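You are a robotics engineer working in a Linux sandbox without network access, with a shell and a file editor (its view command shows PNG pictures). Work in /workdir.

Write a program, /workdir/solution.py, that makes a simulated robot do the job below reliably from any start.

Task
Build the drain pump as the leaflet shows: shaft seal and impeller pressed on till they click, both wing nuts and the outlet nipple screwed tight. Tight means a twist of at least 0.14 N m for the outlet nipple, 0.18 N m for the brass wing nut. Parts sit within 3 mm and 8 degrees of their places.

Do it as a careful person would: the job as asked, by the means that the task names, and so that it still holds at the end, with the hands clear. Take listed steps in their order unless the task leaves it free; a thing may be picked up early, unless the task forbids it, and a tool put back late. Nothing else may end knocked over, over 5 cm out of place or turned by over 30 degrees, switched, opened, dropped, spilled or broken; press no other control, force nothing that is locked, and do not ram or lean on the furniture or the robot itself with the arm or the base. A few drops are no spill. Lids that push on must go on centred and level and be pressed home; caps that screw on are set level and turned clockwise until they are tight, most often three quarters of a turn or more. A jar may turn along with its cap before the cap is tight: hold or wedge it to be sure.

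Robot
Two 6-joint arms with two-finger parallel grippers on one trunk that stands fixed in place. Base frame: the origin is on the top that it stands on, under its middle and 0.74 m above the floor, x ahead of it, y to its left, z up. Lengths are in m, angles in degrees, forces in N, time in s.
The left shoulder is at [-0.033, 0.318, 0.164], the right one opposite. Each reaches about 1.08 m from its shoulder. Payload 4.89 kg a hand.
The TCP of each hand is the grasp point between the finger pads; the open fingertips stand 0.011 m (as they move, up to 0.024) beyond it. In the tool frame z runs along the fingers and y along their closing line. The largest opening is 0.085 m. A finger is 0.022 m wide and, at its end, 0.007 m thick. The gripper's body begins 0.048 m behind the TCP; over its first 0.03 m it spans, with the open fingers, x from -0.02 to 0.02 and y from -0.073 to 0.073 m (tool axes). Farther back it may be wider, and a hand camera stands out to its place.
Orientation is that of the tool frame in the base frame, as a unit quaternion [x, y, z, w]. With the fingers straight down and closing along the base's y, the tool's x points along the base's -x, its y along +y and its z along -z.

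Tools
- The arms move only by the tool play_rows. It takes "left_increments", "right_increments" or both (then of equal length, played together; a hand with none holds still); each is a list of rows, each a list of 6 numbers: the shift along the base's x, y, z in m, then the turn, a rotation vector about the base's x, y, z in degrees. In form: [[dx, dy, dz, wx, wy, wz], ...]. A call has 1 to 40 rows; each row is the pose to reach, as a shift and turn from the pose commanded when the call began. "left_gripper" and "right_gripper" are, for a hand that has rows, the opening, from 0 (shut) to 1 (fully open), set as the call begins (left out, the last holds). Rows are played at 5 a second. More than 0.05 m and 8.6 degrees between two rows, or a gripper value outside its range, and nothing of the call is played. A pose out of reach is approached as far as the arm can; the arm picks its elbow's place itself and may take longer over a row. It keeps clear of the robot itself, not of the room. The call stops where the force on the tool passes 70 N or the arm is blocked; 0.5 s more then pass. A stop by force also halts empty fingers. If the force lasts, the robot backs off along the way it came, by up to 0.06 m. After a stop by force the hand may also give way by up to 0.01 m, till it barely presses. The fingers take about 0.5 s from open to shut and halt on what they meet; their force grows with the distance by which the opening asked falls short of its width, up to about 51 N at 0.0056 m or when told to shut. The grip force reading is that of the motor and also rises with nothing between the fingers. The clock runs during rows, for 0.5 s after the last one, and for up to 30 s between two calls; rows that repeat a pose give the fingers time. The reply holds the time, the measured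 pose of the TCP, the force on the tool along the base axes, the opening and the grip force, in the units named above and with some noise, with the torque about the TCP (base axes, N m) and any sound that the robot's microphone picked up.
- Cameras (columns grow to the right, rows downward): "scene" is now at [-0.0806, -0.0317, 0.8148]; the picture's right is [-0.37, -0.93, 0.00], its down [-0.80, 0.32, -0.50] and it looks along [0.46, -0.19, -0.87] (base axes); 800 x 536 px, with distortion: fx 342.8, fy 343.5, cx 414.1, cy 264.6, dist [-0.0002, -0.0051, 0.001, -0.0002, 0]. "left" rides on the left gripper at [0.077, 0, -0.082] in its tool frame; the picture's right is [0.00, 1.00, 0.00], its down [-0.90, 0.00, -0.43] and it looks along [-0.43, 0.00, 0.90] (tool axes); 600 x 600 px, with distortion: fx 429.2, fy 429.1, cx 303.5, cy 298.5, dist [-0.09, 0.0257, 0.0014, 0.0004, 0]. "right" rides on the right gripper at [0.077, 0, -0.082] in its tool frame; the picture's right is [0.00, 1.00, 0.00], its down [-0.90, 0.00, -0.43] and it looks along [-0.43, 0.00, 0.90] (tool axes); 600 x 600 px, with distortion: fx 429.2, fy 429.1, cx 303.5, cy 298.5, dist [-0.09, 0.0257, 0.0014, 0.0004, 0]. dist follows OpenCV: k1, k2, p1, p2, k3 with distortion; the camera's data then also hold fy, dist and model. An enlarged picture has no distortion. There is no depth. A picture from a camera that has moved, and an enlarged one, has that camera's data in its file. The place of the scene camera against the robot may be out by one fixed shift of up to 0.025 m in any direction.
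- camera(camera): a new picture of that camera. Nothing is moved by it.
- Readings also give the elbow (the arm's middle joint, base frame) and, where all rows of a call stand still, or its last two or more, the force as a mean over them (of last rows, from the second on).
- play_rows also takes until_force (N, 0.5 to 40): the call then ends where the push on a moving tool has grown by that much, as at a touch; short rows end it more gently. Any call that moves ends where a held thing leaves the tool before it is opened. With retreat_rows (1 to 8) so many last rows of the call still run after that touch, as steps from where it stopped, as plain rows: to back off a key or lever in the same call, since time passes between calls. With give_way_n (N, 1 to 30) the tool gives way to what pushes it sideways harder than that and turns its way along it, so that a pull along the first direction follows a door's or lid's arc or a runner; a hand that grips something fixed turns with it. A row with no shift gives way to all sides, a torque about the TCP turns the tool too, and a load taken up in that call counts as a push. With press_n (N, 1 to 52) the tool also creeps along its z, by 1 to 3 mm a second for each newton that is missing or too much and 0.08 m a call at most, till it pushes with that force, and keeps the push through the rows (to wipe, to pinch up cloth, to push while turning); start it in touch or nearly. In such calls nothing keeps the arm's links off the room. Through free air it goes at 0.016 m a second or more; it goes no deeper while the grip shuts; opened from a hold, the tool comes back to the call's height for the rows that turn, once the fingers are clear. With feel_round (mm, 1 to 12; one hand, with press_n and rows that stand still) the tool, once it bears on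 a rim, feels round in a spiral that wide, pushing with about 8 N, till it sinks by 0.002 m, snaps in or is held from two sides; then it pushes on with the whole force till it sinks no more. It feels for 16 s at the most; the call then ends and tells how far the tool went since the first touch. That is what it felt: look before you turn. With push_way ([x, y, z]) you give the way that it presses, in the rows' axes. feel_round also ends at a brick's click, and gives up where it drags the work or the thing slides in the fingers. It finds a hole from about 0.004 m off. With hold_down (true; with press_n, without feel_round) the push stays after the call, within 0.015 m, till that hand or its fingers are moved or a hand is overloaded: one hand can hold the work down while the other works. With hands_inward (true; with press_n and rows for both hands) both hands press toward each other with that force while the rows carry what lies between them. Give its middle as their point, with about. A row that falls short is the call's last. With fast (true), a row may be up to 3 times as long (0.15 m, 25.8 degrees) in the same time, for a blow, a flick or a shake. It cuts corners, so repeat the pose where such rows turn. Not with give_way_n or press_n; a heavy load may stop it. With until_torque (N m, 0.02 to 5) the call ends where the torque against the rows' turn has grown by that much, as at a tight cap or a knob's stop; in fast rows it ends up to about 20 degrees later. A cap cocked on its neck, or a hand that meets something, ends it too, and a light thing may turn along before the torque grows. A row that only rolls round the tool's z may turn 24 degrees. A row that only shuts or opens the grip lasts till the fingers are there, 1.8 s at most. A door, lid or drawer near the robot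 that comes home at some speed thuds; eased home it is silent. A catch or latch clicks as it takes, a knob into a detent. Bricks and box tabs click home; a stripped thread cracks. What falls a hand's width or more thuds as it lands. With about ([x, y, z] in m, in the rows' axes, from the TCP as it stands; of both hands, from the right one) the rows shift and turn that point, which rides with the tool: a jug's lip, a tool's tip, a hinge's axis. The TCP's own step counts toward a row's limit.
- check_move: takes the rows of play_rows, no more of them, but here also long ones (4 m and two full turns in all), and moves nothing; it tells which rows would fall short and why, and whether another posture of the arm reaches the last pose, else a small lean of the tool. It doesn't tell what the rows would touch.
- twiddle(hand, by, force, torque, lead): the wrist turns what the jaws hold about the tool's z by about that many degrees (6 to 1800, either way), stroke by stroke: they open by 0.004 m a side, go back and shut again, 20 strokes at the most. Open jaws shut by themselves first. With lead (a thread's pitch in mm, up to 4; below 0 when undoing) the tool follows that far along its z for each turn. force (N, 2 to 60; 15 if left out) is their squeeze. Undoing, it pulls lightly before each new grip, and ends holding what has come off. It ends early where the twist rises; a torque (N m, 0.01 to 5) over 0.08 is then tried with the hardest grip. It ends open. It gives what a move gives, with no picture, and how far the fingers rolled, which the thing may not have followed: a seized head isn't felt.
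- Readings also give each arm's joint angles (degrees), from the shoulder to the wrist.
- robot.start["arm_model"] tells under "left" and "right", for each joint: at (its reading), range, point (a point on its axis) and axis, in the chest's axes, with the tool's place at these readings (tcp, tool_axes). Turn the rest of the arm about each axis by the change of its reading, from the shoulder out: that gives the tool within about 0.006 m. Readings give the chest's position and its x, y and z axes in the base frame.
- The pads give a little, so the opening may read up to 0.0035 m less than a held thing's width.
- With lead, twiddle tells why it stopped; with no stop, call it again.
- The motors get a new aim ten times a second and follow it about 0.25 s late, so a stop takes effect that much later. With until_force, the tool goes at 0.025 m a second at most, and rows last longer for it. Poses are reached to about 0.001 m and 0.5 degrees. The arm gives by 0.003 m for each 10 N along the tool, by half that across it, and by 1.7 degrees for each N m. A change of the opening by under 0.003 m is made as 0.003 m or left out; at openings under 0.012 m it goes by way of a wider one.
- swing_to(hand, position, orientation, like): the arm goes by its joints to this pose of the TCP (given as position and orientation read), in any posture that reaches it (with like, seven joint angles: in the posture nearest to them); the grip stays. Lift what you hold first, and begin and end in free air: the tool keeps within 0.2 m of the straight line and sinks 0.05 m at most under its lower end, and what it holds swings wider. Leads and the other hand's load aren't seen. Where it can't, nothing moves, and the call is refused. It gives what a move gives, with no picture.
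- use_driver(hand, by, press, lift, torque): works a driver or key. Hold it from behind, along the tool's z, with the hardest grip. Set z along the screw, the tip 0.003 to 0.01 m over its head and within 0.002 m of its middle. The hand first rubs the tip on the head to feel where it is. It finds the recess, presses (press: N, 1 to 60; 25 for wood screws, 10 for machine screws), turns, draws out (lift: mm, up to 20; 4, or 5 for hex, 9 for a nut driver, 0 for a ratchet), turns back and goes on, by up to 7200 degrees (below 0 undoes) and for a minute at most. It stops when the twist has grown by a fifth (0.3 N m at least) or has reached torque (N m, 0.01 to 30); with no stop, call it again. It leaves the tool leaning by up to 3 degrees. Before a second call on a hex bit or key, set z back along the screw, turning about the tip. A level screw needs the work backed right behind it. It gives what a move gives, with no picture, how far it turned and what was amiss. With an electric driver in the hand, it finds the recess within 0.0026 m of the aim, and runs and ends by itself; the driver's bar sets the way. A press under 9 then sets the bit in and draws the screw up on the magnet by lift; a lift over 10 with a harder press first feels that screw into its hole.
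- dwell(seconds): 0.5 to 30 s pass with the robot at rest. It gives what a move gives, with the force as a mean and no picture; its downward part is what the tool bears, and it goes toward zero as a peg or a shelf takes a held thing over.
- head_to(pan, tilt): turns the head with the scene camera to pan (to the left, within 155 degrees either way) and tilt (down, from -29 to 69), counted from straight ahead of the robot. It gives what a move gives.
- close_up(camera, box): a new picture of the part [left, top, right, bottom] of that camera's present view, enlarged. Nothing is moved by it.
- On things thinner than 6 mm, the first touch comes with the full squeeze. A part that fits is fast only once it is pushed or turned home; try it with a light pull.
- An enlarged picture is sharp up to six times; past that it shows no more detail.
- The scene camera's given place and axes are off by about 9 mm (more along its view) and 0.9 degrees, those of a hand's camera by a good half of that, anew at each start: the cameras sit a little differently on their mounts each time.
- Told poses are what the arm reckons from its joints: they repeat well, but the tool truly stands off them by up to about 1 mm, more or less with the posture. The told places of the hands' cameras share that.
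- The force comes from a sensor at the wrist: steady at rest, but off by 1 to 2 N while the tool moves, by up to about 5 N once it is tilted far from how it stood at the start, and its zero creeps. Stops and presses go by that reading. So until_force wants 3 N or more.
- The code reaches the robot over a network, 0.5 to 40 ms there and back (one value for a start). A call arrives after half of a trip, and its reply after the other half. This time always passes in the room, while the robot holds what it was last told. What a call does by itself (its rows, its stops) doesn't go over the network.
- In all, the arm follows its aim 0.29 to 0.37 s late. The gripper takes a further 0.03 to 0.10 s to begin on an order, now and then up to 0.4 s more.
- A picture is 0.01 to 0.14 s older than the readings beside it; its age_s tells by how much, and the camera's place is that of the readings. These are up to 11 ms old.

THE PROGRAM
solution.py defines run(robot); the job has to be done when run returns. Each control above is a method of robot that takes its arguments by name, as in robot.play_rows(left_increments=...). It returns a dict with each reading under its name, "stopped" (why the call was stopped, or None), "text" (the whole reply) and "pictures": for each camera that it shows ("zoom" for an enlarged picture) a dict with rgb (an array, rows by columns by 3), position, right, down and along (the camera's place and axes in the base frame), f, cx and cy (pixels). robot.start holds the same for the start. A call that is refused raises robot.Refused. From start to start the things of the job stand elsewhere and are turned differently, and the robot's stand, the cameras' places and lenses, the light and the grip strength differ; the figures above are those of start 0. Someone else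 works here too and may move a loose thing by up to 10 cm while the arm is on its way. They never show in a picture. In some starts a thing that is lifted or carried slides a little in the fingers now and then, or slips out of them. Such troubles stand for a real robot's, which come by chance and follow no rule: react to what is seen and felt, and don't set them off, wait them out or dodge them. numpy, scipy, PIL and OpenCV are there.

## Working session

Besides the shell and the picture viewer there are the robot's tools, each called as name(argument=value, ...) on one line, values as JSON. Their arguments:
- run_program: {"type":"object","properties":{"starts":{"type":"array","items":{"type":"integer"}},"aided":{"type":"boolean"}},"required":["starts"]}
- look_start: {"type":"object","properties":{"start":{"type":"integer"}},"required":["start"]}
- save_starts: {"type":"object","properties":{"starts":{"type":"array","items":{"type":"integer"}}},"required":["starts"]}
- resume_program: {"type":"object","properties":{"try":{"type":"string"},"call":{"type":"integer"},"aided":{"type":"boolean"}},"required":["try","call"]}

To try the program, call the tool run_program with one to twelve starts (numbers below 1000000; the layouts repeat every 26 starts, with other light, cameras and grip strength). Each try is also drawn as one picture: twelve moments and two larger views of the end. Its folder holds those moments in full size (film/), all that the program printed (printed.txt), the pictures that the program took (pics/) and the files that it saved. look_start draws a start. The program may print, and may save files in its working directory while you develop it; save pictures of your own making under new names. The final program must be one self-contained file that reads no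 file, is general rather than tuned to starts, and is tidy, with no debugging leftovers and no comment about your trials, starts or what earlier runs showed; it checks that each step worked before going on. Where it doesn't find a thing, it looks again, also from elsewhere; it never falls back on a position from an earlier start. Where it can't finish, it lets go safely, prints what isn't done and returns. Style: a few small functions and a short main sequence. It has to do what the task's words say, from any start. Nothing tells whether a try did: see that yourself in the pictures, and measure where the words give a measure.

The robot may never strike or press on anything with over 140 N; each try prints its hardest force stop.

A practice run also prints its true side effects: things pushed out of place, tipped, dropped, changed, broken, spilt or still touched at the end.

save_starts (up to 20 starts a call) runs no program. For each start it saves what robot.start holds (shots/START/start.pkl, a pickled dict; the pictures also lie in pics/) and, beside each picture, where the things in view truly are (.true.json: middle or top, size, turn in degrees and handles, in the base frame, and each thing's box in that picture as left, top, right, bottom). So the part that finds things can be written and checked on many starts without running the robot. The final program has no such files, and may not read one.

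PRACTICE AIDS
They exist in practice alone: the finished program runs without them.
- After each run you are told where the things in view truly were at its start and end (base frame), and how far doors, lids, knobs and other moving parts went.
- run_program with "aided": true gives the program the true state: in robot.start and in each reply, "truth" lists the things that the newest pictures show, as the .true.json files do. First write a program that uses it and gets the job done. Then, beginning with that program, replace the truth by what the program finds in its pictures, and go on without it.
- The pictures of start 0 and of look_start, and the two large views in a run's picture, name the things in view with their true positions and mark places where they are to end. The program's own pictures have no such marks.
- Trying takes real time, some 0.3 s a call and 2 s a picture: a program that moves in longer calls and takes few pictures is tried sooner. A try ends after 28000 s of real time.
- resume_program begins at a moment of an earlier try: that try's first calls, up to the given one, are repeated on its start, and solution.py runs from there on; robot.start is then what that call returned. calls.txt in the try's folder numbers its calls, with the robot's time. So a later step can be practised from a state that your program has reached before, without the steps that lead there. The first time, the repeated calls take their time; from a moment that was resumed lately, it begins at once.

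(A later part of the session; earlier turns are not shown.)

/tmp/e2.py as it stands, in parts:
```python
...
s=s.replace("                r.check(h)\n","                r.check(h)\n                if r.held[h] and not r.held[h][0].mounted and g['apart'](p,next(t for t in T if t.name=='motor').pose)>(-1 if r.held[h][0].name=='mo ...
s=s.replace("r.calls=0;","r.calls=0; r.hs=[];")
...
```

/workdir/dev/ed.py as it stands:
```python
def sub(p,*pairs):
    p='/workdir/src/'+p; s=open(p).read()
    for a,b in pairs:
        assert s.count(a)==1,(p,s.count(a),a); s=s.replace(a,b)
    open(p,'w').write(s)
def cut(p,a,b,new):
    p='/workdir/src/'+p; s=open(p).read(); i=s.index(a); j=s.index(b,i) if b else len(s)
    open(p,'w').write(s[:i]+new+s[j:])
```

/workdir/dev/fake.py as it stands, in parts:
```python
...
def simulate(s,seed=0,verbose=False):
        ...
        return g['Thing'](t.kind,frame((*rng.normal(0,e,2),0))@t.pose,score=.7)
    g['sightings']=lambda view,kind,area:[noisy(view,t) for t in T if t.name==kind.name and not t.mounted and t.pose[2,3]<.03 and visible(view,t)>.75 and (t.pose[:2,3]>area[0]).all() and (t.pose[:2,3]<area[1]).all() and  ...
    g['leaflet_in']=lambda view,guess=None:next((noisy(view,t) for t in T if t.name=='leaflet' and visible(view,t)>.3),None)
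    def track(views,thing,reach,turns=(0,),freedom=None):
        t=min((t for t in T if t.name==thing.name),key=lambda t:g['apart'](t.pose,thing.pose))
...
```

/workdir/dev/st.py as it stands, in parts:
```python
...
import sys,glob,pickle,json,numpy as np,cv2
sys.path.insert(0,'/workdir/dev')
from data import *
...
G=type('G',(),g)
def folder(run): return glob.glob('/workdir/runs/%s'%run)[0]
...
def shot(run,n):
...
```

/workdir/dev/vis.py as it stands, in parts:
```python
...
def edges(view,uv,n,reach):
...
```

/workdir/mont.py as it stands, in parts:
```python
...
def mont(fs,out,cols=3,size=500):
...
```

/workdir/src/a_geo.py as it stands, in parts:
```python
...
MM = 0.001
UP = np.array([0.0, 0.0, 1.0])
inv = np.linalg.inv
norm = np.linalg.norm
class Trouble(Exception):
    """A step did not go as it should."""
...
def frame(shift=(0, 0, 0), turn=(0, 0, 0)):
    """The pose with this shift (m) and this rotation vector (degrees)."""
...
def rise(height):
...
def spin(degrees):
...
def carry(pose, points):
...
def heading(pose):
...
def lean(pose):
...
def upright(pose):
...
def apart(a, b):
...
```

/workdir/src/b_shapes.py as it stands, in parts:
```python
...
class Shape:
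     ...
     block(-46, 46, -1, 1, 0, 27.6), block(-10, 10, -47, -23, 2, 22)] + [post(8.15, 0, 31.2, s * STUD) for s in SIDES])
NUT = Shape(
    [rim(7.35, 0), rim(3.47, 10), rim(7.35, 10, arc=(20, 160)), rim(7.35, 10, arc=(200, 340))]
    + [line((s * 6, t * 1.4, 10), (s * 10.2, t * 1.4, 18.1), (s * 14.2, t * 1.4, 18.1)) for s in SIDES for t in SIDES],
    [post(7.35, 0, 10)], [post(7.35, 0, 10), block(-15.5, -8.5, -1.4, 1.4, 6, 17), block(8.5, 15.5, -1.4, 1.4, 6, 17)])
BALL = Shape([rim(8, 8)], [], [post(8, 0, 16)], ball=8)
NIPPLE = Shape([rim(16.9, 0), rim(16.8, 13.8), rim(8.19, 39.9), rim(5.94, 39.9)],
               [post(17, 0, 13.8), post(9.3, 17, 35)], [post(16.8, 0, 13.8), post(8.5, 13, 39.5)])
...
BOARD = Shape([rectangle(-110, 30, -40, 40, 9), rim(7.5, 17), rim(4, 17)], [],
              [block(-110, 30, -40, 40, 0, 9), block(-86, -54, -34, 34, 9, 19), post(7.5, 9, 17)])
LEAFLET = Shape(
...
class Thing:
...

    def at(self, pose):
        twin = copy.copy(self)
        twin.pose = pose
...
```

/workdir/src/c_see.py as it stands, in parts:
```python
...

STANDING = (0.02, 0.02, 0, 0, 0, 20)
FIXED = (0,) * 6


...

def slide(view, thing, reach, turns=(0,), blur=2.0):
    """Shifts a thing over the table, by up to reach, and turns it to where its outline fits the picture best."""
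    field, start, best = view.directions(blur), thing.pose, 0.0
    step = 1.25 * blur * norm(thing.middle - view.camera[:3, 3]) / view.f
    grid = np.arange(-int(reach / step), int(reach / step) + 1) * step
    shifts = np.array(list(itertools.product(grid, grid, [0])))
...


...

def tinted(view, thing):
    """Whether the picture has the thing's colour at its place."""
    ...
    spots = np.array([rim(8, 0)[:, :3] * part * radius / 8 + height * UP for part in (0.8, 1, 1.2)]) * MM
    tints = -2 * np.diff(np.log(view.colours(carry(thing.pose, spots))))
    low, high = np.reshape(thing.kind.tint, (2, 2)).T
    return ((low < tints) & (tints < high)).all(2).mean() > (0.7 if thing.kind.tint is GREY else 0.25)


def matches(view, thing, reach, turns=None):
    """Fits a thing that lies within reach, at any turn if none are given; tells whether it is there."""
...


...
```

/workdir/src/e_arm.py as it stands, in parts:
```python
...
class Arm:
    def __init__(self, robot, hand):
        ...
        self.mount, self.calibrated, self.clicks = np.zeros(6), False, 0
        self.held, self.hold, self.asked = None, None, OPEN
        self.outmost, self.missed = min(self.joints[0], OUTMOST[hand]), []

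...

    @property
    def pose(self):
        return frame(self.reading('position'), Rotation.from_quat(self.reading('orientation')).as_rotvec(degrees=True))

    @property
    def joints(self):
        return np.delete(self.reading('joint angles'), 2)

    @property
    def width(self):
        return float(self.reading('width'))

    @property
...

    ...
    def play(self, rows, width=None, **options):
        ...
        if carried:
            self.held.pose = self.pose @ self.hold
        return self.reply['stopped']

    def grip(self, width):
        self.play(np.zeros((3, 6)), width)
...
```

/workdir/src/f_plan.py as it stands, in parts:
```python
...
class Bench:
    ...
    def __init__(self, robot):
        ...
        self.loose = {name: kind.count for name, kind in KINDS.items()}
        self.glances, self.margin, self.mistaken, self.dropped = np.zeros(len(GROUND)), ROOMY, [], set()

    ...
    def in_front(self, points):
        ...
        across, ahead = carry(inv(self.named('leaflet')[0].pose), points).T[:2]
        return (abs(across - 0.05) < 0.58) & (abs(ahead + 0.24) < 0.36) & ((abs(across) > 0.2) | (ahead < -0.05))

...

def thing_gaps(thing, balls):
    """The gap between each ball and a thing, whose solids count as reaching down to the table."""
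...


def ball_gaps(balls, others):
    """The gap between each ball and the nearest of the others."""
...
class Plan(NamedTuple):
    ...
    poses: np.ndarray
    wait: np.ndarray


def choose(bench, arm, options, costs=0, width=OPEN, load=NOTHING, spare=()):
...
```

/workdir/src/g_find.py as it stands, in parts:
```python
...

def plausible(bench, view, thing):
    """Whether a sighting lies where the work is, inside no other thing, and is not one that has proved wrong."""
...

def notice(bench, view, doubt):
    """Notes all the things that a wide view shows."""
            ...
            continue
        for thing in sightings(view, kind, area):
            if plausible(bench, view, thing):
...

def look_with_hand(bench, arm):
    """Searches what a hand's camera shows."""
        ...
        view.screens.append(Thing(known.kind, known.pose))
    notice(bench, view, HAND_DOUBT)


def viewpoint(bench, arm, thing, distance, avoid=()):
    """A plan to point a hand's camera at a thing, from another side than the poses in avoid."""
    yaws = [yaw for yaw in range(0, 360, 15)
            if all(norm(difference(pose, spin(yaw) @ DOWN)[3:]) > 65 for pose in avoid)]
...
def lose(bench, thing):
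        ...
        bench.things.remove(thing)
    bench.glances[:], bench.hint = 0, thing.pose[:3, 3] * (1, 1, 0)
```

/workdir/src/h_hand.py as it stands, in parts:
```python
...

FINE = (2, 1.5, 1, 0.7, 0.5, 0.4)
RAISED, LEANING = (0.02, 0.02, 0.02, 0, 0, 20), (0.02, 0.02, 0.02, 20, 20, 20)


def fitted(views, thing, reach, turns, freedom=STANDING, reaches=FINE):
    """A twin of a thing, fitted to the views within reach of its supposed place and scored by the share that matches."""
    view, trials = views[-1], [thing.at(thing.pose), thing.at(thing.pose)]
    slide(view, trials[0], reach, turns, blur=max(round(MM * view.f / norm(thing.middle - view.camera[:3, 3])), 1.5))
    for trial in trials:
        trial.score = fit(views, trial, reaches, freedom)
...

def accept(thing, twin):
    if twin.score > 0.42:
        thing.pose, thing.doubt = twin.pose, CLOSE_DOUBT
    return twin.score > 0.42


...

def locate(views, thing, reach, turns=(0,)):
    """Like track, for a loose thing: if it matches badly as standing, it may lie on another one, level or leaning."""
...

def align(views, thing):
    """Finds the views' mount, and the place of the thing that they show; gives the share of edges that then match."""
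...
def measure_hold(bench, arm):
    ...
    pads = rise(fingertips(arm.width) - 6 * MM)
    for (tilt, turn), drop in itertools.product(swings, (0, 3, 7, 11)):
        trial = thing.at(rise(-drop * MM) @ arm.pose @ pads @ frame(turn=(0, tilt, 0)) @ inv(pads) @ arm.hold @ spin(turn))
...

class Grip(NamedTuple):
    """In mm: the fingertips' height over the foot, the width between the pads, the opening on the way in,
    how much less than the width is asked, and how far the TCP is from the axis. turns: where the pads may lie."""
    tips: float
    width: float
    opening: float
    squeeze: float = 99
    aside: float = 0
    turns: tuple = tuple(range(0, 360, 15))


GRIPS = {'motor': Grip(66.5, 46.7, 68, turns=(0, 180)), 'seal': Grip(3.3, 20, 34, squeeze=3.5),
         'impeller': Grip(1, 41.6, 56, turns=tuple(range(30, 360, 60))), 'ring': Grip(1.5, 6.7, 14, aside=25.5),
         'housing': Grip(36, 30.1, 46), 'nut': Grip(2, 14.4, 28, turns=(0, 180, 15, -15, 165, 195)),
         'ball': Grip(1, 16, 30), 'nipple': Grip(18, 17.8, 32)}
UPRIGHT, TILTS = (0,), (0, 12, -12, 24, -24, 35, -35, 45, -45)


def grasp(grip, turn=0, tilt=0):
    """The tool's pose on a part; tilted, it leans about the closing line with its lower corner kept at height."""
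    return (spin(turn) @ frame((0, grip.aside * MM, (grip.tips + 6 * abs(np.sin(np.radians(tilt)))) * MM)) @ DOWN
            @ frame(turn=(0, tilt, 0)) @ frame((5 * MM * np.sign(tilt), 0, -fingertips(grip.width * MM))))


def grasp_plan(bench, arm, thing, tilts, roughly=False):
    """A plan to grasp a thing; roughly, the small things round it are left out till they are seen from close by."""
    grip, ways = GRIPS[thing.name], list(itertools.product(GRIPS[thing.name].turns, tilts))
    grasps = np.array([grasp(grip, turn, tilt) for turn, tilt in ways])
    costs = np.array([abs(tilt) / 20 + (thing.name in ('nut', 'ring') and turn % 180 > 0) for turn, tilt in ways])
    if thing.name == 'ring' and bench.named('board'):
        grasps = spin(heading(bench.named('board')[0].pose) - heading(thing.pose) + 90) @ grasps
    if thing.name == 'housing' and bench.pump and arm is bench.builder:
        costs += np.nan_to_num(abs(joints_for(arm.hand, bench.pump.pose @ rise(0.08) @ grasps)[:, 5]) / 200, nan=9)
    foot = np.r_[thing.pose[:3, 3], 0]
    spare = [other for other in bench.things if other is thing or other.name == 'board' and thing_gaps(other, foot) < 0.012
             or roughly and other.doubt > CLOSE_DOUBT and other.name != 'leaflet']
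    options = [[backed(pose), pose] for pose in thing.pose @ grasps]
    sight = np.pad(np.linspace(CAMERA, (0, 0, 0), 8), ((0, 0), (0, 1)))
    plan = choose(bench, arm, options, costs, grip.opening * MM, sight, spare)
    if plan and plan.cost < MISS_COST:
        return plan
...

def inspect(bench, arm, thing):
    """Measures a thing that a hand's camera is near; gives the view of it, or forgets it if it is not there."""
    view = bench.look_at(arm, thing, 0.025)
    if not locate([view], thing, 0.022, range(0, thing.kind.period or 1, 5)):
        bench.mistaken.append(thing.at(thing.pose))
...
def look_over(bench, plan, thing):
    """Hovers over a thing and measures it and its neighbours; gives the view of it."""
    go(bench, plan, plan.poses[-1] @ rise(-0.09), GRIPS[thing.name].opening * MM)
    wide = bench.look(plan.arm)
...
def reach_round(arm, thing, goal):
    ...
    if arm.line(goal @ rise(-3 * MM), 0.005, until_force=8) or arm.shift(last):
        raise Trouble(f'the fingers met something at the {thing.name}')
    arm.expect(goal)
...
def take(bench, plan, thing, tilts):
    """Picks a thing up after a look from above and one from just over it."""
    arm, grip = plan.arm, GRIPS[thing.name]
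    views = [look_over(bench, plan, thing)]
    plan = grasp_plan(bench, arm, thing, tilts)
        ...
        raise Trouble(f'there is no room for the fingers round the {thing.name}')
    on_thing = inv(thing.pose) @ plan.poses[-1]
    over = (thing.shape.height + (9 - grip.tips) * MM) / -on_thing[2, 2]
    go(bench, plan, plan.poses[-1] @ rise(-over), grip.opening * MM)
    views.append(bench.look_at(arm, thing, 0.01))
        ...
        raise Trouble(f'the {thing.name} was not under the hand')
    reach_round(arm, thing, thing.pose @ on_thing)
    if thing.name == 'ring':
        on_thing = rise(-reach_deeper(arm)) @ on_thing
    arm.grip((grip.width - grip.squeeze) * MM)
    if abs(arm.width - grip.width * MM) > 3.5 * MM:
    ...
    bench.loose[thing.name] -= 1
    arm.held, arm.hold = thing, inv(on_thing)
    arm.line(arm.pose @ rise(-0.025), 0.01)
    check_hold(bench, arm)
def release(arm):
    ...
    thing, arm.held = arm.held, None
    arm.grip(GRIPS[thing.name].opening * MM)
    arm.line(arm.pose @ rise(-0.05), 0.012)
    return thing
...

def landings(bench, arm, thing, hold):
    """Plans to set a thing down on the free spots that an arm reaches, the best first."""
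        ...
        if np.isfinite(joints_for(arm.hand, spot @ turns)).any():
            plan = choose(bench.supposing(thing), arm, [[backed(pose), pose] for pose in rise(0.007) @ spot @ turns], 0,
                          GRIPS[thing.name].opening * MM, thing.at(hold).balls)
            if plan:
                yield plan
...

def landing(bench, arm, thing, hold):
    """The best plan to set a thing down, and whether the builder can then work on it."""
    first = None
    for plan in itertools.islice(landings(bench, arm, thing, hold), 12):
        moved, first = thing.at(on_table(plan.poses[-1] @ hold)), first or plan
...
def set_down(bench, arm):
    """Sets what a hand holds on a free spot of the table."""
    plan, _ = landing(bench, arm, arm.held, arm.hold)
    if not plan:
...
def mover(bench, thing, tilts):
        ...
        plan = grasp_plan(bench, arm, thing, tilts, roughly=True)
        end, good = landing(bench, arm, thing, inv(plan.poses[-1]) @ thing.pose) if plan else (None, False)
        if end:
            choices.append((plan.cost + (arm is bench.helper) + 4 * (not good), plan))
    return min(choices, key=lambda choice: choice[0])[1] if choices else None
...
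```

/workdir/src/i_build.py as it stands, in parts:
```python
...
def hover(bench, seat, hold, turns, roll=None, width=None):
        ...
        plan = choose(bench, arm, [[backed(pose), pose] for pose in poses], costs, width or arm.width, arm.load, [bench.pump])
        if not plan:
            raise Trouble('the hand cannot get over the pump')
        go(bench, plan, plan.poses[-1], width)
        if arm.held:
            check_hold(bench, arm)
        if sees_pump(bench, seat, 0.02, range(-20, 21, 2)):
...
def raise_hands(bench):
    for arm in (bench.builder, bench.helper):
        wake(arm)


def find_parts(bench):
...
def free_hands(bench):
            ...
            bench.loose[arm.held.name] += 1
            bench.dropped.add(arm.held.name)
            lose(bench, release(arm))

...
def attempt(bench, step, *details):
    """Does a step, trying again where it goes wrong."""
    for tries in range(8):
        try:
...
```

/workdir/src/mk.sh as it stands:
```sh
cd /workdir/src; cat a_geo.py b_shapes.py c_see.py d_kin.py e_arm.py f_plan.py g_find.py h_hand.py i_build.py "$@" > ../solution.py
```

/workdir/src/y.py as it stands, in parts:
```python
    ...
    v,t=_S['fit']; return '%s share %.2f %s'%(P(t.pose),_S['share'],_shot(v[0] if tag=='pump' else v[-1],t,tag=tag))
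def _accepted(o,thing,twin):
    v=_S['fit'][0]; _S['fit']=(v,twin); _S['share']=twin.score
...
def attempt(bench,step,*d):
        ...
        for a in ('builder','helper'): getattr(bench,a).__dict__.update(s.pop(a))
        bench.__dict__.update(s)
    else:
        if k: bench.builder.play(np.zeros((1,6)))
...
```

```bash
cd /workdir
cat > /tmp/e1.py <<'E'
import sys; sys.path.insert(0,'/workdir/dev')
from ed import *
sub('b_shapes.py',
("""    + [line((s * 6, t * 1.4, 10), (s * 10.2, t * 1.4, 18.1), (s * 14.2, t * 1.4, 18.1)) for s in SIDES for t in SIDES],
""","""    + [line(*((s * x, t * 1.4, z) for x, z in WING)) for s in SIDES for t in SIDES],
"""),
("NUT = Shape(\n","WING = (6, 10), (10.2, 18.1), (14.5, 18.1), (16, 12.5), (12, 5), (7.3, 3)\nNUT = Shape(\n"),
("block(-86, -54, -34, 34, 9, 19), post(7.5, 9, 17)])","post(7.5, 9, 17)] + [block(x, x + 6, -34, 34, 9, 19) for x in (-85, -61)])"),
("""    def at(self, pose):
""","""    @property
    def lowest(self):
        \"\"\"The points of its foot or edges that it would rest on.\"\"\"
        points = carry(self.pose, np.vstack([np.zeros(3), self.shape.edges[:, :3]]))
        return points[points[:, 2] < points[:, 2].min() + MM]

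    @property
    def tipped(self):
        return lean(self.pose) > 45

    def at(self, pose):
"""))
sub('c_see.py',
("""def tinted(view, thing):""","""def of_tint(kind, tones):
    tints, (low, high) = -2 * np.diff(np.log(tones)), np.reshape(kind.tint, (2, 2)).T
    return ((low < tints) & (tints < high)).all(-1)


def tinted(view, thing):"""),
("""    tints = -2 * np.diff(np.log(view.colours(carry(thing.pose, spots))))
    low, high = np.reshape(thing.kind.tint, (2, 2)).T
    return ((low < tints) & (tints < high)).all(2).mean() > (0.7 if thing.kind.tint is GREY else 0.25)
""","""    return of_tint(thing.kind, view.colours(carry(thing.pose, spots))).mean() > (0.7 if thing.kind.tint is GREY else 0.25)
"""),
("""def slide(view, thing, reach, turns=(0,), blur=2.0):
    \"\"\"Shifts a thing over the table, by up to reach, and turns it to where its outline fits the picture best.\"\"\"
    field, start, best = view.directions(blur), thing.pose, 0.0
    step = 1.25 * blur * norm(thing.middle - view.camera[:3, 3]) / view.f
""","""def slide(view, thing, reach, turns=(0,), grain=1.0):
    \"\"\"Shifts a thing over the table, by up to reach, and turns it to where its outline fits the picture best.

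    grain is the blur (mm) at which they are compared.\"\"\"
    pixel = norm(thing.middle - view.camera[:3, 3]) / view.f
    blur = max(round(grain * MM / pixel), 1.5)
    field, start, best, step = view.directions(blur), thing.pose, 0.0, 1.25 * blur * pixel
"""))
cut('c_see.py','def matches(',None,'''def match(view, thing, reaches, freedom=STANDING):
    """Fits a thing to a picture, and scores it by how many of its edges are in view and agree."""
    share = fit([view], thing, reaches, freedom)
    shown = view.shows(carry(thing.pose, thing.shape.edges[:, :3])).mean()
    thing.score = np.sqrt(share * slide(view, thing, 0, grain=0) * min(shown / 0.8, 1))
    return thing.score


def matches(view, thing, reach, turns=None):
    """Fits a thing that stands within reach, at any turn if none are given; tells whether it is there."""
    kind = thing.kind
    if turns is None:
        turns = np.arange(0, kind.period or 1, min(np.degrees(4 * kind.grain * MM / thing.shape.radius), 10))
    slide(view, thing, reach, turns, kind.grain)
    return match(view, thing, np.array([2, 1.4, 1, 1]) * kind.grain) > kind.needs and tinted(view, thing)


def sightings(view, kind, area, plausible):
    """The things of a kind that a picture shows standing at plausible places in an area of the table (two corners)."""
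    ground = np.dstack(np.meshgrid(*(np.arange(low, high, kind.grain * MM) for low, high in np.transpose(area)), [0]))
    scores = circle_map(view, kind, ground)
    peaks = (scores == cv2.dilate(scores, np.ones((9, 9)))) & (scores > 0.3)
    things = [Thing(kind, frame(place + UP * kind.floor)) for place in ground[peaks][np.argsort(-scores[peaks])[:150]]]
    things = itertools.compress(things, view.shows(np.reshape([thing.middle for thing in things], (-1, 3))))
    things = itertools.islice((thing for thing in things if tinted(view, thing) and plausible(thing)), 2 + 2 * kind.count)
    return sorted((thing for thing in things if matches(view, thing, 2 * kind.grain * MM)), key=lambda thing: -thing.score)


def lumps(view, kind):
    """The lines of sight along which edges of a kind's colour run in all directions, as round a small thing."""
    size = 0.6 * kind.shape.radius * view.f / view.camera[2, 3]
    field = view.directions(1.5) * cv2.dilate(of_tint(kind, view.tones).astype(np.uint8), np.ones((5, 5)))
    strength, across, slanted = (cv2.GaussianBlur(part, (0, 0), size) for part in (abs(field), field.real, field.imag))
    scores = strength - np.hypot(across, slanted)
    peaks = np.argwhere((scores == cv2.dilate(scores, np.ones((int(2 * size),) * 2))) & (scores > 0.15))[:, ::-1]
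    return np.c_[(peaks - view.centre) / view.f, np.ones(len(peaks))] @ view.camera[:3, :3].T


def tumbled(view, kind, point):
    """The thing of a kind that fits a picture best near a point, whether standing, leaning or lying."""
    tilts = (25, 60, 90) if kind.name in TIPPED_GRIPS else (25,)
    rests = [frame()] + [spin(turn) @ frame(turn=(tilt, 0, 0)) for tilt in tilts for turn in range(0, 360, 15)]
    trials = [Thing(kind, frame(point) @ rest @ rise(-kind.shape.height / 2)) for rest in rests]
    trials.sort(key=lambda trial: -slide(view, trial, 0.004 + 0.5 * kind.shape.radius, range(0, kind.period or 1, 20)))
    return max(trials[:8], key=lambda trial: match(view, trial, (3, 2) + FINE, LEANING))
''')
sub('c_see.py',("""STANDING = (0.02, 0.02, 0, 0, 0, 20)
FIXED = (0,) * 6
""","""FIXED, STANDING = (0,) * 6, (0.02, 0.02, 0, 0, 0, 20)
RAISED, LEANING = (0.02, 0.02, 0.02, 0, 0, 20), (0.02, 0.02, 0.02, 20, 20, 20)
FINE = (2, 1.5, 1, 0.7, 0.5, 0.4)
"""))
sub('e_arm.py',("""            self.held.pose = self.pose @ self.hold
        return""","""            self.held.pose = self.pose @ self.hold
        if carried and not self.holding:
            raise Trouble(f'the {self.held.name} slipped from the fingers')
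        return"""),
("self.held, self.hold, self.asked = None, None, OPEN","self.held, self.hold, self.asked, self.opening = None, None, OPEN, OPEN"))
sub('f_plan.py',("self.mistaken, self.dropped =","self.mistaken, self.lost ="),("(ahead < -0.05)","(ahead < -0.11)"),
("    wait: np.ndarray\n","    wait: np.ndarray\n    grip: tuple = None\n"))
cut('f_plan.py','def thing_gaps(','def ball_gaps(','''def offsets(thing, points):
    """How far points lie beside each of a thing's solids, and above it or under the thing's foot."""
    x, y, half_x, half_y, r, _, top = thing.shape.solids.T
    u, v, w = np.moveaxis(carry(inv(thing.pose), points), -1, 0)[..., None]
    return np.hypot(np.maximum(abs(u - x) - half_x, 0), np.maximum(abs(v - y) - half_y, 0)) - r, w - top, -w


def thing_gaps(thing, balls):
    """The gap between each ball and a thing, whose solids count as reaching down to its foot."""
    beside, above, under = offsets(thing, balls[..., :3])
    return np.hypot((beside - thing.doubt).clip(0), np.maximum(above + 2 * MM, under).clip(0)).min(-1) - balls[..., 3]


def surface(things, points):
    """The height of what lies under each point, or just over it: the table or a top of one of the things."""
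    tops = [0 * points[..., 2]]
    for beside, above, _ in (offsets(thing, points) for thing in things):
        tops.append(np.where((beside <= 0) & (above > -4 * MM), points[..., 2:] - above, 0).max(-1))
    return np.max(tops, 0)


''')
cut('g_find.py','def plausible(','def notice(','''def mistaken(bench, thing):
    """Whether a sighting is one that has proved wrong before."""
    return any(other.name == thing.name and apart(other.pose, thing.pose) < 0.015
               and abs(lean(other.pose) - lean(thing.pose)) < 20 for other in bench.mistaken)


def plausible(bench, view, thing):
    """Whether a thing could stand at its place: where the work is, and inside no other thing."""
    sure = [Thing(other.kind, other.pose) for other in bench.things if other.doubt <= HAND_DOUBT and other.score > 0.6
            and other.name != thing.name and thing.name not in ('board', 'motor')]
    spot = np.r_[thing.pose[:2, 3], 0, 0]
    inside = thing.name not in ('ring', 'ball') and any(thing_gaps(other, spot) <= 0 for other in view.screens + sure)
    return bench.in_front(spot[:3]) and not inside and not mistaken(bench, thing)


''')
sub('g_find.py',("        for thing in sightings(view, kind, area):","        for thing in sightings(view, kind, area, lambda thing: plausible(bench, view, thing)):"),
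("""def look_with_hand(bench, arm):""",'''def resting_places(bench, view, kind):
    """Where a wide view shows lumps that are none of the known things; first those that are low and near the hint."""
    eye, half, places = view.camera[:3, 3], min(kind.shape.height / 2, kind.shape.radius), []
    large = bench.named('motor') + bench.named('board')
    for ray in lumps(view, kind):
        points = eye + np.outer((np.linspace(0.14, half - MM, 70) - eye[2]) / ray[2], ray)
        place = points[np.argmax(points[:, 2] - half <= surface(large, points))]
        known = [thing for thing in bench.things if thing not in large] + list(bench.screws.values())
        if bench.in_front(place) and view.shows(place[None])[0] and all(thing_gaps(thing, np.r_[place, 0]) > 0 for thing in known):
            places.append(place)
    return sorted(places, key=lambda place: norm(place - bench.hint) + 3 * place[2])


def look_closer(bench, arm, kind):
    """Searches enlarged pictures for a part that may have fallen over, or onto something."""
    wide = bench.look(arm)
    wide.screens = bench.named('motor') + bench.named('leaflet')
    for place in resting_places(bench, wide, kind)[:6]:
        view = bench.look(arm, place, kind.shape.radius + 0.02)
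        thing, view.screens = tumbled(view, kind, place), bench.things
        screwed = any(apart(part.pose, thing.pose) < 0.01 for part in bench.screws.values())
        if thing.score > 0.6 and tinted(view, thing) and locate([view], thing, 0.002) and not (screwed or mistaken(bench, thing)):
            thing.doubt = HAND_DOUBT
            return enter(bench, thing)


def look_with_hand(bench, arm):'''),
("""    notice(bench, view, HAND_DOUBT)

""","""    notice(bench, view, HAND_DOUBT)
    for name in sorted(bench.lost - {'motor'}):
        if len(bench.named(name)) < bench.loose[name]:
            look_closer(bench, arm, KINDS[name])

"""),
("    bench.glances[:], bench.hint = 0,","    bench.lost.add(thing.name)\n    bench.glances[:], bench.hint = 0,"))
sub('h_hand.py',("""FINE = (2, 1.5, 1, 0.7, 0.5, 0.4)
RAISED, LEANING = (0.02, 0.02, 0.02, 0, 0, 20), (0.02, 0.02, 0.02, 20, 20, 20)


""",""),
("""    view, trials = views[-1], [thing.at(thing.pose), thing.at(thing.pose)]
    slide(view, trials[0], reach, turns, blur=max(round(MM * view.f / norm(thing.middle - view.camera[:3, 3])), 1.5))
""","""    trials = [thing.at(thing.pose), thing.at(thing.pose)]
    slide(views[-1], trials[0], reach, turns)
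"""),
("""def accept(thing, twin):
    if twin.score > 0.42:
        thing.pose, thing.doubt = twin.pose, CLOSE_DOUBT
    return twin.score > 0.42
""","""def accept(thing, twin, needs=0.42):
    if twin.score > needs:
        thing.pose, thing.doubt = twin.pose, CLOSE_DOUBT
    return twin.score > needs
"""),
("(0, 3, 7, 11)):","(0, 3, -3, 7, 11)):"))
cut('h_hand.py','def locate(','def align(','''def sighted_at(view, thing, pose, height):
    """A twin of a thing at a pose, moved along the line of sight till its foot is at a height."""
    ray = view.camera[:3, 3] - thing.middle
    return thing.at(frame(ray / ray[2] * (height - pose[2, 3])) @ pose)


def standing(views, thing, height, reach, turns):
    """A twin of a thing, fitted as standing at a height, or on the low thing that it would then be buried in."""
    trial = fitted(views, sighted_at(views[-1], thing, upright(thing.pose), height), reach, turns)
    measured = [other for other in views[-1].screens if other.doubt <= CLOSE_DOUBT]
    top = surface(measured, trial.pose[:3, 3] + 0.007 * UP)
    return fitted(views, sighted_at(views[-1], trial, trial.pose, top), 0.003, (0,)) if top > height + 2 * MM else trial


def bedded(view, thing):
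    """A twin of a thing, moved along the line of sight onto what lies close under it."""
    gap = np.min(thing.lowest[:, 2] - surface(view.screens, thing.lowest))
    return sighted_at(view, thing, thing.pose, thing.pose[2, 3] - gap * (abs(gap) < 4 * MM))


def locate(views, thing, reach, turns=(0,), needs=0.42):
    """Like track, for a loose thing: if it matches badly as standing, it may be raised, lean or lie."""
    view = views[-1]
    heights = {0, thing.kind.floor, round(max(thing.lowest[:, 2].min(), 0), 3)}
    trials = [(0, standing(views, thing, height, reach, turns)) for height in heights]
    if max(trial.score for _, trial in trials) < 0.68 and thing.name != 'motor':
        guesses = [sighted_at(view, thing, upright(thing.pose), height * MM) for height in (0, 7, 13, 19)]
        count = len(view.outline(thing)[0]) + 1
        for guess, freedom, handicap in [(thing, LEANING, 0.12), *((guess, RAISED, 0.08) for guess in guesses),
                                         *((guess, LEANING, 0.16) for guess in guesses)]:
            trial = bedded(view, fitted(views, guess, reach, (0,) if guess.tipped else turns, freedom, (5, 4, 3, 2, 2) + FINE))
            trial.score *= min(len(view.outline(trial)[0]) / count, 1)
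            if -MM < trial.lowest[:, 2].min() < max(heights) + 0.025 and tinted(view, trial):
                trials.append((handicap, trial))
    return accept(thing, max(trials, key=lambda pair: pair[1].score - pair[0])[1], needs)


''')
cut('h_hand.py','class Grip(','def inspect(','''class Grip(NamedTuple):
    """In mm: the fingertips' height over the foot, the width between the pads, the opening on the way in,
    how much less than the width is asked, and how far the TCP is from the axis. turns: where the pads may lie.
    along: for a grip that doesn't follow the part's lean, the place on the part's axis where it is taken."""
    tips: float
    width: float
    opening: float
    squeeze: float = 99
    aside: float = 0
    turns: tuple = tuple(range(0, 360, 15))
    along: float = 0


GRIPS = {'motor': Grip(66.5, 46.7, 68, turns=(0, 180)), 'seal': Grip(3.3, 20, 34, squeeze=3.5),
         'impeller': Grip(1, 41.6, 56, turns=tuple(range(30, 360, 60))), 'ring': Grip(1.5, 6.7, 14, aside=25.5),
         'housing': Grip(36, 30.1, 46), 'nut': Grip(2, 14.4, 28, turns=(0, 180, 15, -15, 165, 195)),
         'ball': Grip(1, 16, 30), 'nipple': Grip(18, 17.8, 32)}
HIGH_GRIPS = {'nut': Grip(11.2, 2.8, 16, turns=(0, 180), along=14), 'ball': Grip(10.3, 15.3, 26)}
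TIPPED_GRIPS = {'seal': Grip(1, 20, 34, squeeze=3.5, turns=(90, 270), along=9),
                'nut': Grip(1, 31, 46, turns=(90, 270), along=8.5), 'nipple': Grip(5, 17.8, 32, turns=(90, 270), along=27)}
UPRIGHT, TILTS = (0,), (0, 12, -12, 24, -24, 35, -35, 45, -45)


def grasp(grip, turn=0, tilt=0):
    """The tool's pose on a part; tilted, it leans about the closing line with its lower corner kept at height."""
    return (spin(turn) @ frame((0, grip.aside * MM, (grip.tips + 6 * abs(np.sin(np.radians(tilt)))) * MM)) @ DOWN
            @ frame(turn=(0, tilt, 0)) @ frame((5 * MM * np.sign(tilt), 0, -fingertips(grip.width * MM))))


def footing(thing, grip):
    """The pose that a grip is taken on: the thing's own, or an upright one under a place on its axis."""
    x, y, _ = carry(thing.pose, UP * grip.along * MM)
    return frame((x, y, thing.lowest[:, 2].min()), (0, 0, heading(thing.pose))) if grip.along else thing.pose


def grip_plan(bench, arm, thing, grip, tilts, spare):
    """A plan to take a thing by a grip, such that it can be set down upright; or None."""
    ways = list(itertools.product(grip.turns, tilts))
    grasps = np.array([grasp(grip, turn, tilt) for turn, tilt in ways])
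    costs = np.array([abs(tilt) / 20 + (thing.name in ('nut', 'ring') and turn % 180 > 0) for turn, tilt in ways])
    if thing.name == 'ring' and bench.named('board'):
        grasps = spin(heading(bench.named('board')[0].pose) - heading(thing.pose) + 90) @ grasps
    if thing.name == 'housing' and bench.pump and arm is bench.builder:
        costs += np.nan_to_num(abs(joints_for(arm.hand, bench.pump.pose @ rise(0.08) @ grasps)[:, 5]) / 200, nan=9)
    poses = footing(thing, grip) @ grasps
    costs[(poses[:, :3, 2] @ thing.pose[:3, 2] > -0.6) | (poses[:, 2, 2] > -0.6)] = np.nan
    options, sight = [[backed(pose), pose] for pose in poses], np.pad(np.linspace(CAMERA, (0, 0, 0), 8), ((0, 0), (0, 1)))
    plan = choose(bench, arm, options, costs, grip.opening * MM, sight, spare)
    if not plan or plan.cost > MISS_COST:
        plan = choose(bench, arm, options, costs, grip.opening * MM, NOTHING, spare)
    return plan and plan._replace(grip=grip)


def grasp_plan(bench, arm, thing, tilts, roughly=False):
    """A plan to grasp a thing: upright by its usual grip, else by any that it allows; or None.

    Roughly, the small things round it are left out till they are seen from close by."""
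    grips = [TIPPED_GRIPS.get(thing.name)] if thing.tipped else [GRIPS[thing.name], HIGH_GRIPS.get(thing.name)]
    spare = [other for other in bench.things if other is thing or (thing.name, other.name) == ('ring', 'board')
             or roughly and other.doubt > CLOSE_DOUBT and other.name != 'leaflet']
    plans = (grip_plan(bench, arm, thing, grip, tilts, spare) for grip in grips
             if grip and (grip is GRIPS[thing.name] or tilts != UPRIGHT))
    return next(filter(None, plans), None)


''')
sub('h_hand.py',("range(0, thing.kind.period or 1, 5)):","range(0, thing.kind.period or 1, 5), needs=0.52):"),
("rise(-0.09), GRIPS[thing.name].opening * MM)","rise(-0.09), plan.grip.opening * MM)"),
("""        raise Trouble(f'the fingers met something at""","""        arm.missed.append(goal)
        raise Trouble(f'the fingers met something at"""),
("    arm, grip = plan.arm, GRIPS[thing.name]\n    views = [look_over(bench, plan, thing)]","    arm, views = plan.arm, [look_over(bench, plan, thing)]"),
("""    on_thing = inv(thing.pose) @ plan.poses[-1]
    over = (thing.shape.height + (9 - grip.tips) * MM) / -on_thing[2, 2]
""","""    grip, height = plan.grip, 2 * thing.shape.radius if thing.tipped else thing.shape.height
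    on_thing = inv(footing(thing, grip)) @ plan.poses[-1]
    over = (height + (9 - grip.tips) * MM) / -on_thing[2, 2]
"""),
("""    reach_round(arm, thing, thing.pose @ on_thing)
    if thing.name == 'ring':
        on_thing = rise(-reach_deeper(arm)) @ on_thing
""","""    reach_round(arm, thing, footing(thing, grip) @ on_thing)
    if thing.name == 'ring':
        on_thing = rise(-reach_deeper(arm)) @ on_thing
    if thing.tipped:
        on_thing = inv(thing.pose) @ arm.pose
"""),
("    arm.held, arm.hold = thing, inv(on_thing)\n","    arm.held, arm.hold, arm.opening = thing, inv(on_thing), grip.opening * MM\n"),
("    arm.grip(GRIPS[thing.name].opening * MM)\n","    arm.grip(arm.opening)\n"),
("def landings(bench, arm, thing, hold):","def landings(bench, arm, thing, hold, opening):"),
("""            plan = choose(bench.supposing(thing), arm, [[backed(pose), pose] for pose in rise(0.007) @ spot @ turns], 0,
                          GRIPS[thing.name].opening * MM, thing.at(hold).balls)
""","""            options = [[backed(pose), pose] for pose in rise(0.007) @ spot @ turns]
            plan = choose(bench.supposing(thing), arm, options, 0, opening, thing.at(hold).balls)
"""),
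("def landing(bench, arm, thing, hold):","def landing(bench, arm, thing, hold, opening):"),
("islice(landings(bench, arm, thing, hold), 12)","islice(landings(bench, arm, thing, hold, opening), 12)"),
("landing(bench, arm, arm.held, arm.hold)","landing(bench, arm, arm.held, arm.hold, arm.opening)"),
("""        end, good = landing(bench, arm, thing, inv(plan.poses[-1]) @ thing.pose) if plan else (None, False)
        if end:
""","""        if not plan:
            continue
        end, good = landing(bench, arm, thing, inv(plan.poses[-1]) @ thing.pose, plan.grip.opening * MM)
        if end:
"""))
sub('i_build.py',("            bench.dropped.add(arm.held.name)\n",""),("for tries in range(8):","for tries in range(12):"),
("""    for arm in (bench.builder, bench.helper):
        arm.lift(max(0.3 - arm.pose[2, 3], 0))
""","""    for arm in (bench.builder, bench.helper):
        with contextlib.suppress(Trouble):
            arm.lift(max(0.3 - arm.pose[2, 3], 0))
"""))
sub('y.py',("def _accepted(o,thing,twin):","def _accepted(o,thing,twin,needs=0):"),
("        bench.__dict__.update(s)\n","        bench.__dict__.update(s); bench.lost|=s.get('dropped',set())\n"))
E
python3 /tmp/e1.py && sed -i "s/g\['sightings'\]=lambda view,kind,area:/g['look_closer']=lambda *a:None\n    g['sightings']=lambda view,kind,area,pl:/; s/def track(views,thing,reach,turns=(0,),freedom=None):/def track(views,thing,reach,turns=(0,),freedom=None,needs=0):/" dev/fake.py && cat > /tmp/t1.py <<'E'
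import sys,time; sys.path.insert(0,'/workdir/dev')
from st import *
ims=[]
for run,n,dx in (('035_start44',59,0),('035_start44',60,0),('035_start44',62,0),('040_start71',67,1)):
    try: vs,t=shot(run,n)
    except Exception as e: print(run,n,e); continue
    v=vs[-1]; v.screens=[]
    for p in ([t.pose[:3,3]*(1,1,0)+(0,0,.008)] if not dx else [np.array([.138,-.045,.017])]):
        t0=time.time(); th=G.tumbled(v,G.KINDS['nut'],p); print(run,n,G.P(th.pose),round(th.score,2),'lean',G.lean(th.pose),'low',th.lowest[:,2].min(),'xaxis z',th.pose[2,0],time.time()-t0)
        ims.append(G.overlay(v,th))
sys.path.insert(0,'/workdir'); from mont import mont
mont(ims,'/workdir/v/a.jpg',2,600)
E
python3 /tmp/t1.py
```

```text
035_start44 59 (285.7 -438.3 4.3 | 86.4 lean 89.2) 0.73 lean 90.75379000533853 low -0.003152957778377678 xaxis z -0.045939798112862903 1.0678515434265137
035_start44 60 (286.2 -437.7 5.1 | 85.8 lean 89.6) 0.73 lean 90.39666764470392 low -0.002310451616171133 xaxis z -0.025980444484778348 0.9143087863922119
035_start44 62 (285.7 -437.2 4.8 | 84.1 lean 89.9) 0.73 lean 89.93424856746775 low -0.0025623178863396334 xaxis z 0.030859527226478525 0.8873960971832275
040_start71 67 (127.4 -44.6 14.3 | -91.9 lean 28.3) 0.55 lean 28.3375181887675 low 0.010807915087673502 xaxis z 0.2891317443187479 0.8913085460662842
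```

View /workdir/v/a.jpg

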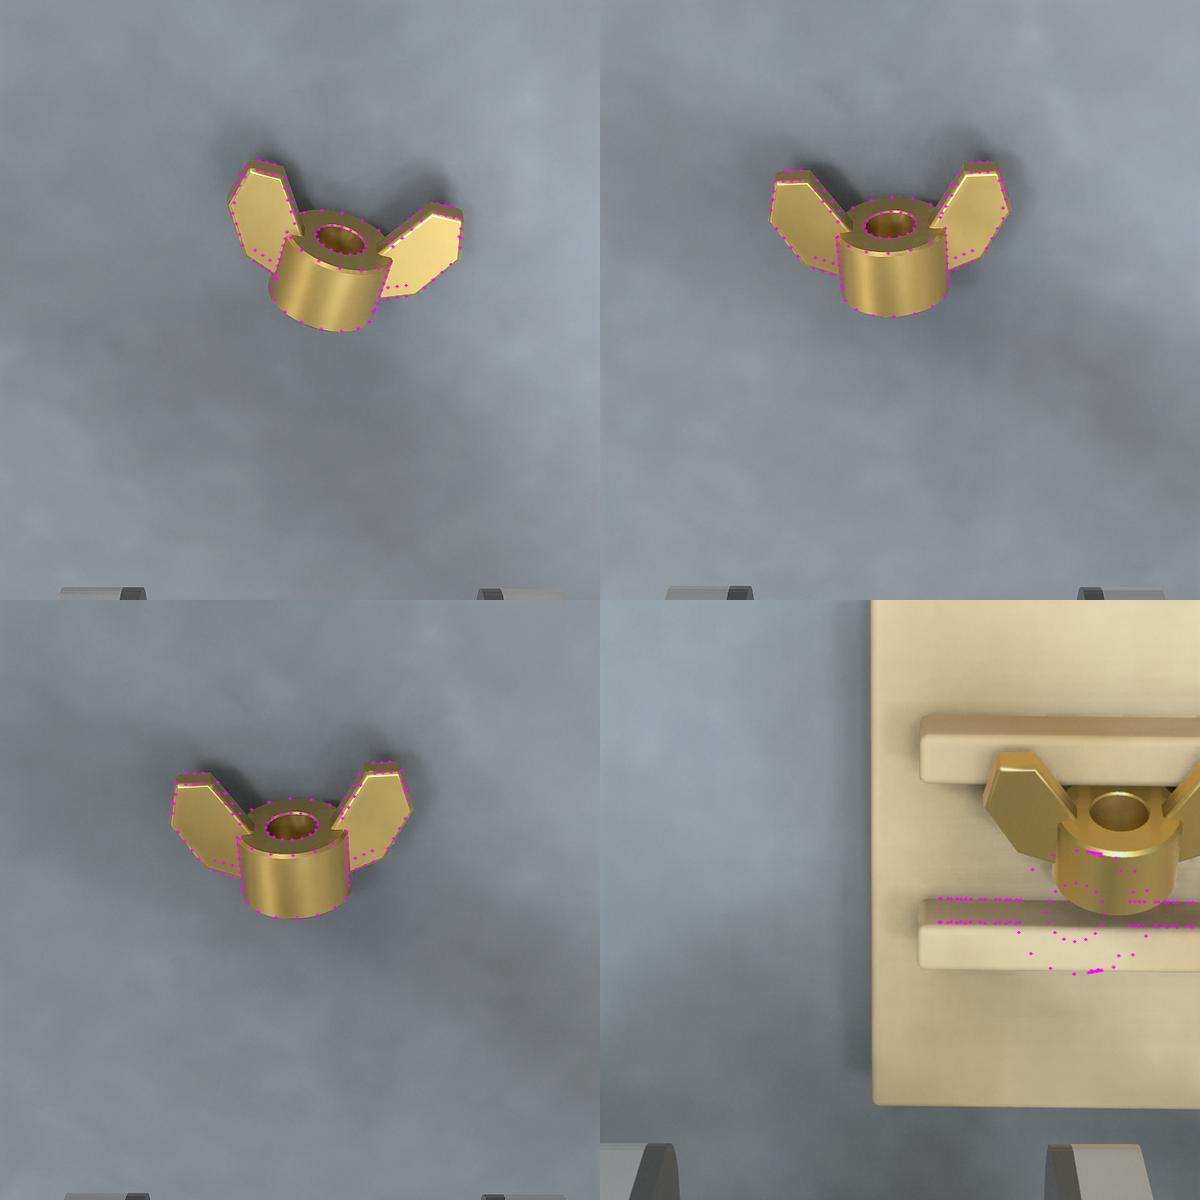

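```bash
cd /workdir && cat > /tmp/t2.py <<'E'
import sys,time; sys.path.insert(0,'/workdir/dev')
from st import *
from scipy.optimize import least_squares
V=[shot('035_start44',n)[0][-1] for n in (59,60,61,62,63)]
for v in V: v.screens=[]
th=G.tumbled(V[1],G.KINDS['nut'],np.array([.290,-.437,.008]))
def shape(W,half=1.4):
    return G.Shape([G.rim(7.35,0),G.rim(3.47,10),G.rim(7.35,10,arc=(20,160)),G.rim(7.35,10,arc=(200,340))]+[G.line(*((s*x,t*half,z) for x,z in W)) for s in (-1,1) for t in (-1,1)],[G.post(7.35,0,10)],[G.post(7.35,0,10),G.block(-15.5,-8.5,-1.4,1.4,6,17),G.block(8.5,15.5,-1.4,1.4,6,17)])
W=np.array([(6,10),(10.2,18.1),(14.5,18.1),(16,12),(11.5,3.4),(7.3,1.5)])
def cost(W):
    t=th.at(th.pose); t.shape=shape(W); return G.fit(V,t,(0.7,0.5,0.4),G.LEANING),t
best,t=cost(W); print(best)
for step in (0.5,0.25):
  for it in range(3):
    for i in range(6):
        for j in range(2):
            if (i,j) in((0,1),(5,0)): continue
            for s in (step,-step):
                X=W.copy(); X[i,j]+=s; c,u=cost(X)
                if c>best+.002: best,W,t=c,X,u; th.pose=u.pose
print(best,W.tolist(),G.P(t.pose),t.lowest[:,2].min())
sys.path.insert(0,'/workdir'); from mont import mont
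mont([G.overlay(v,t)[120:380,150:470] for v in V[:2]],'/workdir/v/a.jpg',2,700)
E
python3 /tmp/t2.py
```

```text
0.5702548438117636
0.6813190335426402 [[6.25, 10.0], [10.95, 17.85], [14.5, 18.1], [15.75, 12.0], [11.25, 3.65], [7.3, 1.5]] (287.4 -437.8 7.3 | 85.8 lean 88.3) -0.0003078937603246913
```

View /workdir/v/a.jpg

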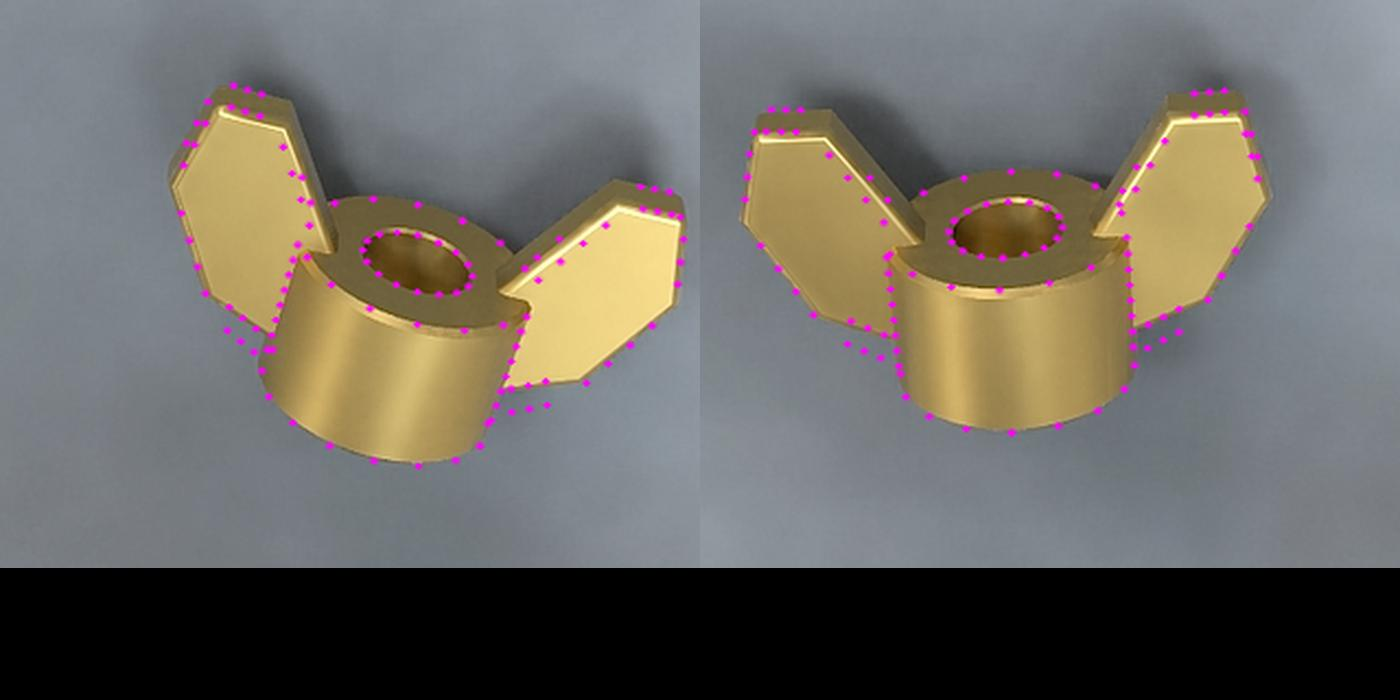

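```bash
cd /workdir && python3 - <<'E'
import sys; sys.path.insert(0,'/workdir/dev')
from ed import *
sub('b_shapes.py',("WING = (6, 10), (10.2, 18.1), (14.5, 18.1), (16, 12.5), (12, 5), (7.3, 3)","WING = (5.9, 10), (10.1, 18.1), (14.4, 18.1), (16, 12.3), (11.3, 3.5), (7.3, 2.2)"),
("""    [post(7.35, 0, 10)], [post(7.35, 0, 10), block(-15.5, -8.5, -1.4, 1.4, 6, 17), block(8.5, 15.5, -1.4, 1.4, 6, 17)])""",
"""    [post(7.35, 0, 10)],
    [post(7.35, 0, 10), block(-11.5, 11.5, -1.4, 1.4, 2.2, 10)]
    + [block(x, x + 6.5, -1.4, 1.4, 7, 17) for x in (-15.5, 9)])"""))
E
cat > /tmp/t3.py <<'E'
import sys,time,re; sys.path.insert(0,'/workdir/dev')
from st import *
old={}
for n in 'a_geo b_shapes'.split(): exec(open(f'/workdir/src_bak_040/{n}.py').read(),old)
OLD=old['NUT']; R={}
for s in range(63,75):
    run='040_start%d'%s
    for l in open(folder(run)+'/log.txt'):
        m=re.search(r'(track|holds) nut True.* o(\d+)_',l)
        if not m: continue
        vs,t=shot(run,int(m[2]))
        key=m[1]+str(len(vs))+('stud' if t.pose[2,3]>.09 and m[1]=='track' else '')+('wide' if vs[-1].f<450 else '')
        out=[]
        for sh in (OLD,G.NUT):
            u=t.at(t.pose); u.shape=sh
            fr=(0.001,0.001,0.0015,0,0,10) if 'stud' in key or m[1]=='holds' else G.STANDING
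            sc=G.fit(vs,u,G.FINE,fr); out.append((sc,u.pose))
        d=G.difference(out[0][1],out[1][1])
        R.setdefault(key,[]).append((out[0][0],out[1][0],np.linalg.norm(d[:2])*1000,abs(d[2])*1000,abs(d[5])))
for k,v in R.items():
    v=np.array(v); print(k,len(v),'mean',v.mean(0),'min',v[:,:2].min(0),'max',v[:,2:].max(0))
E
python3 /tmp/t3.py
```

```text
track1wide 13 mean [0.839 0.798 0.126 0.    0.796] min [0.518 0.415] max [0.374 0.    4.269]
track1 38 mean [0.783 0.742 0.092 0.    0.637] min [0.643 0.592] max [0.7   0.    2.067]
track2 34 mean [0.755 0.725 0.081 0.    0.498] min [0.63  0.647] max [0.305 0.    1.375]
holds1 84 mean [0.847 0.826 0.084 0.059 0.594] min [0.611 0.6  ] max [0.272 0.283 1.981]
track1stud 100 mean [0.793 0.767 0.085 0.074 0.527] min [0.637 0.633] max [0.337 0.338 2.17 ]
```

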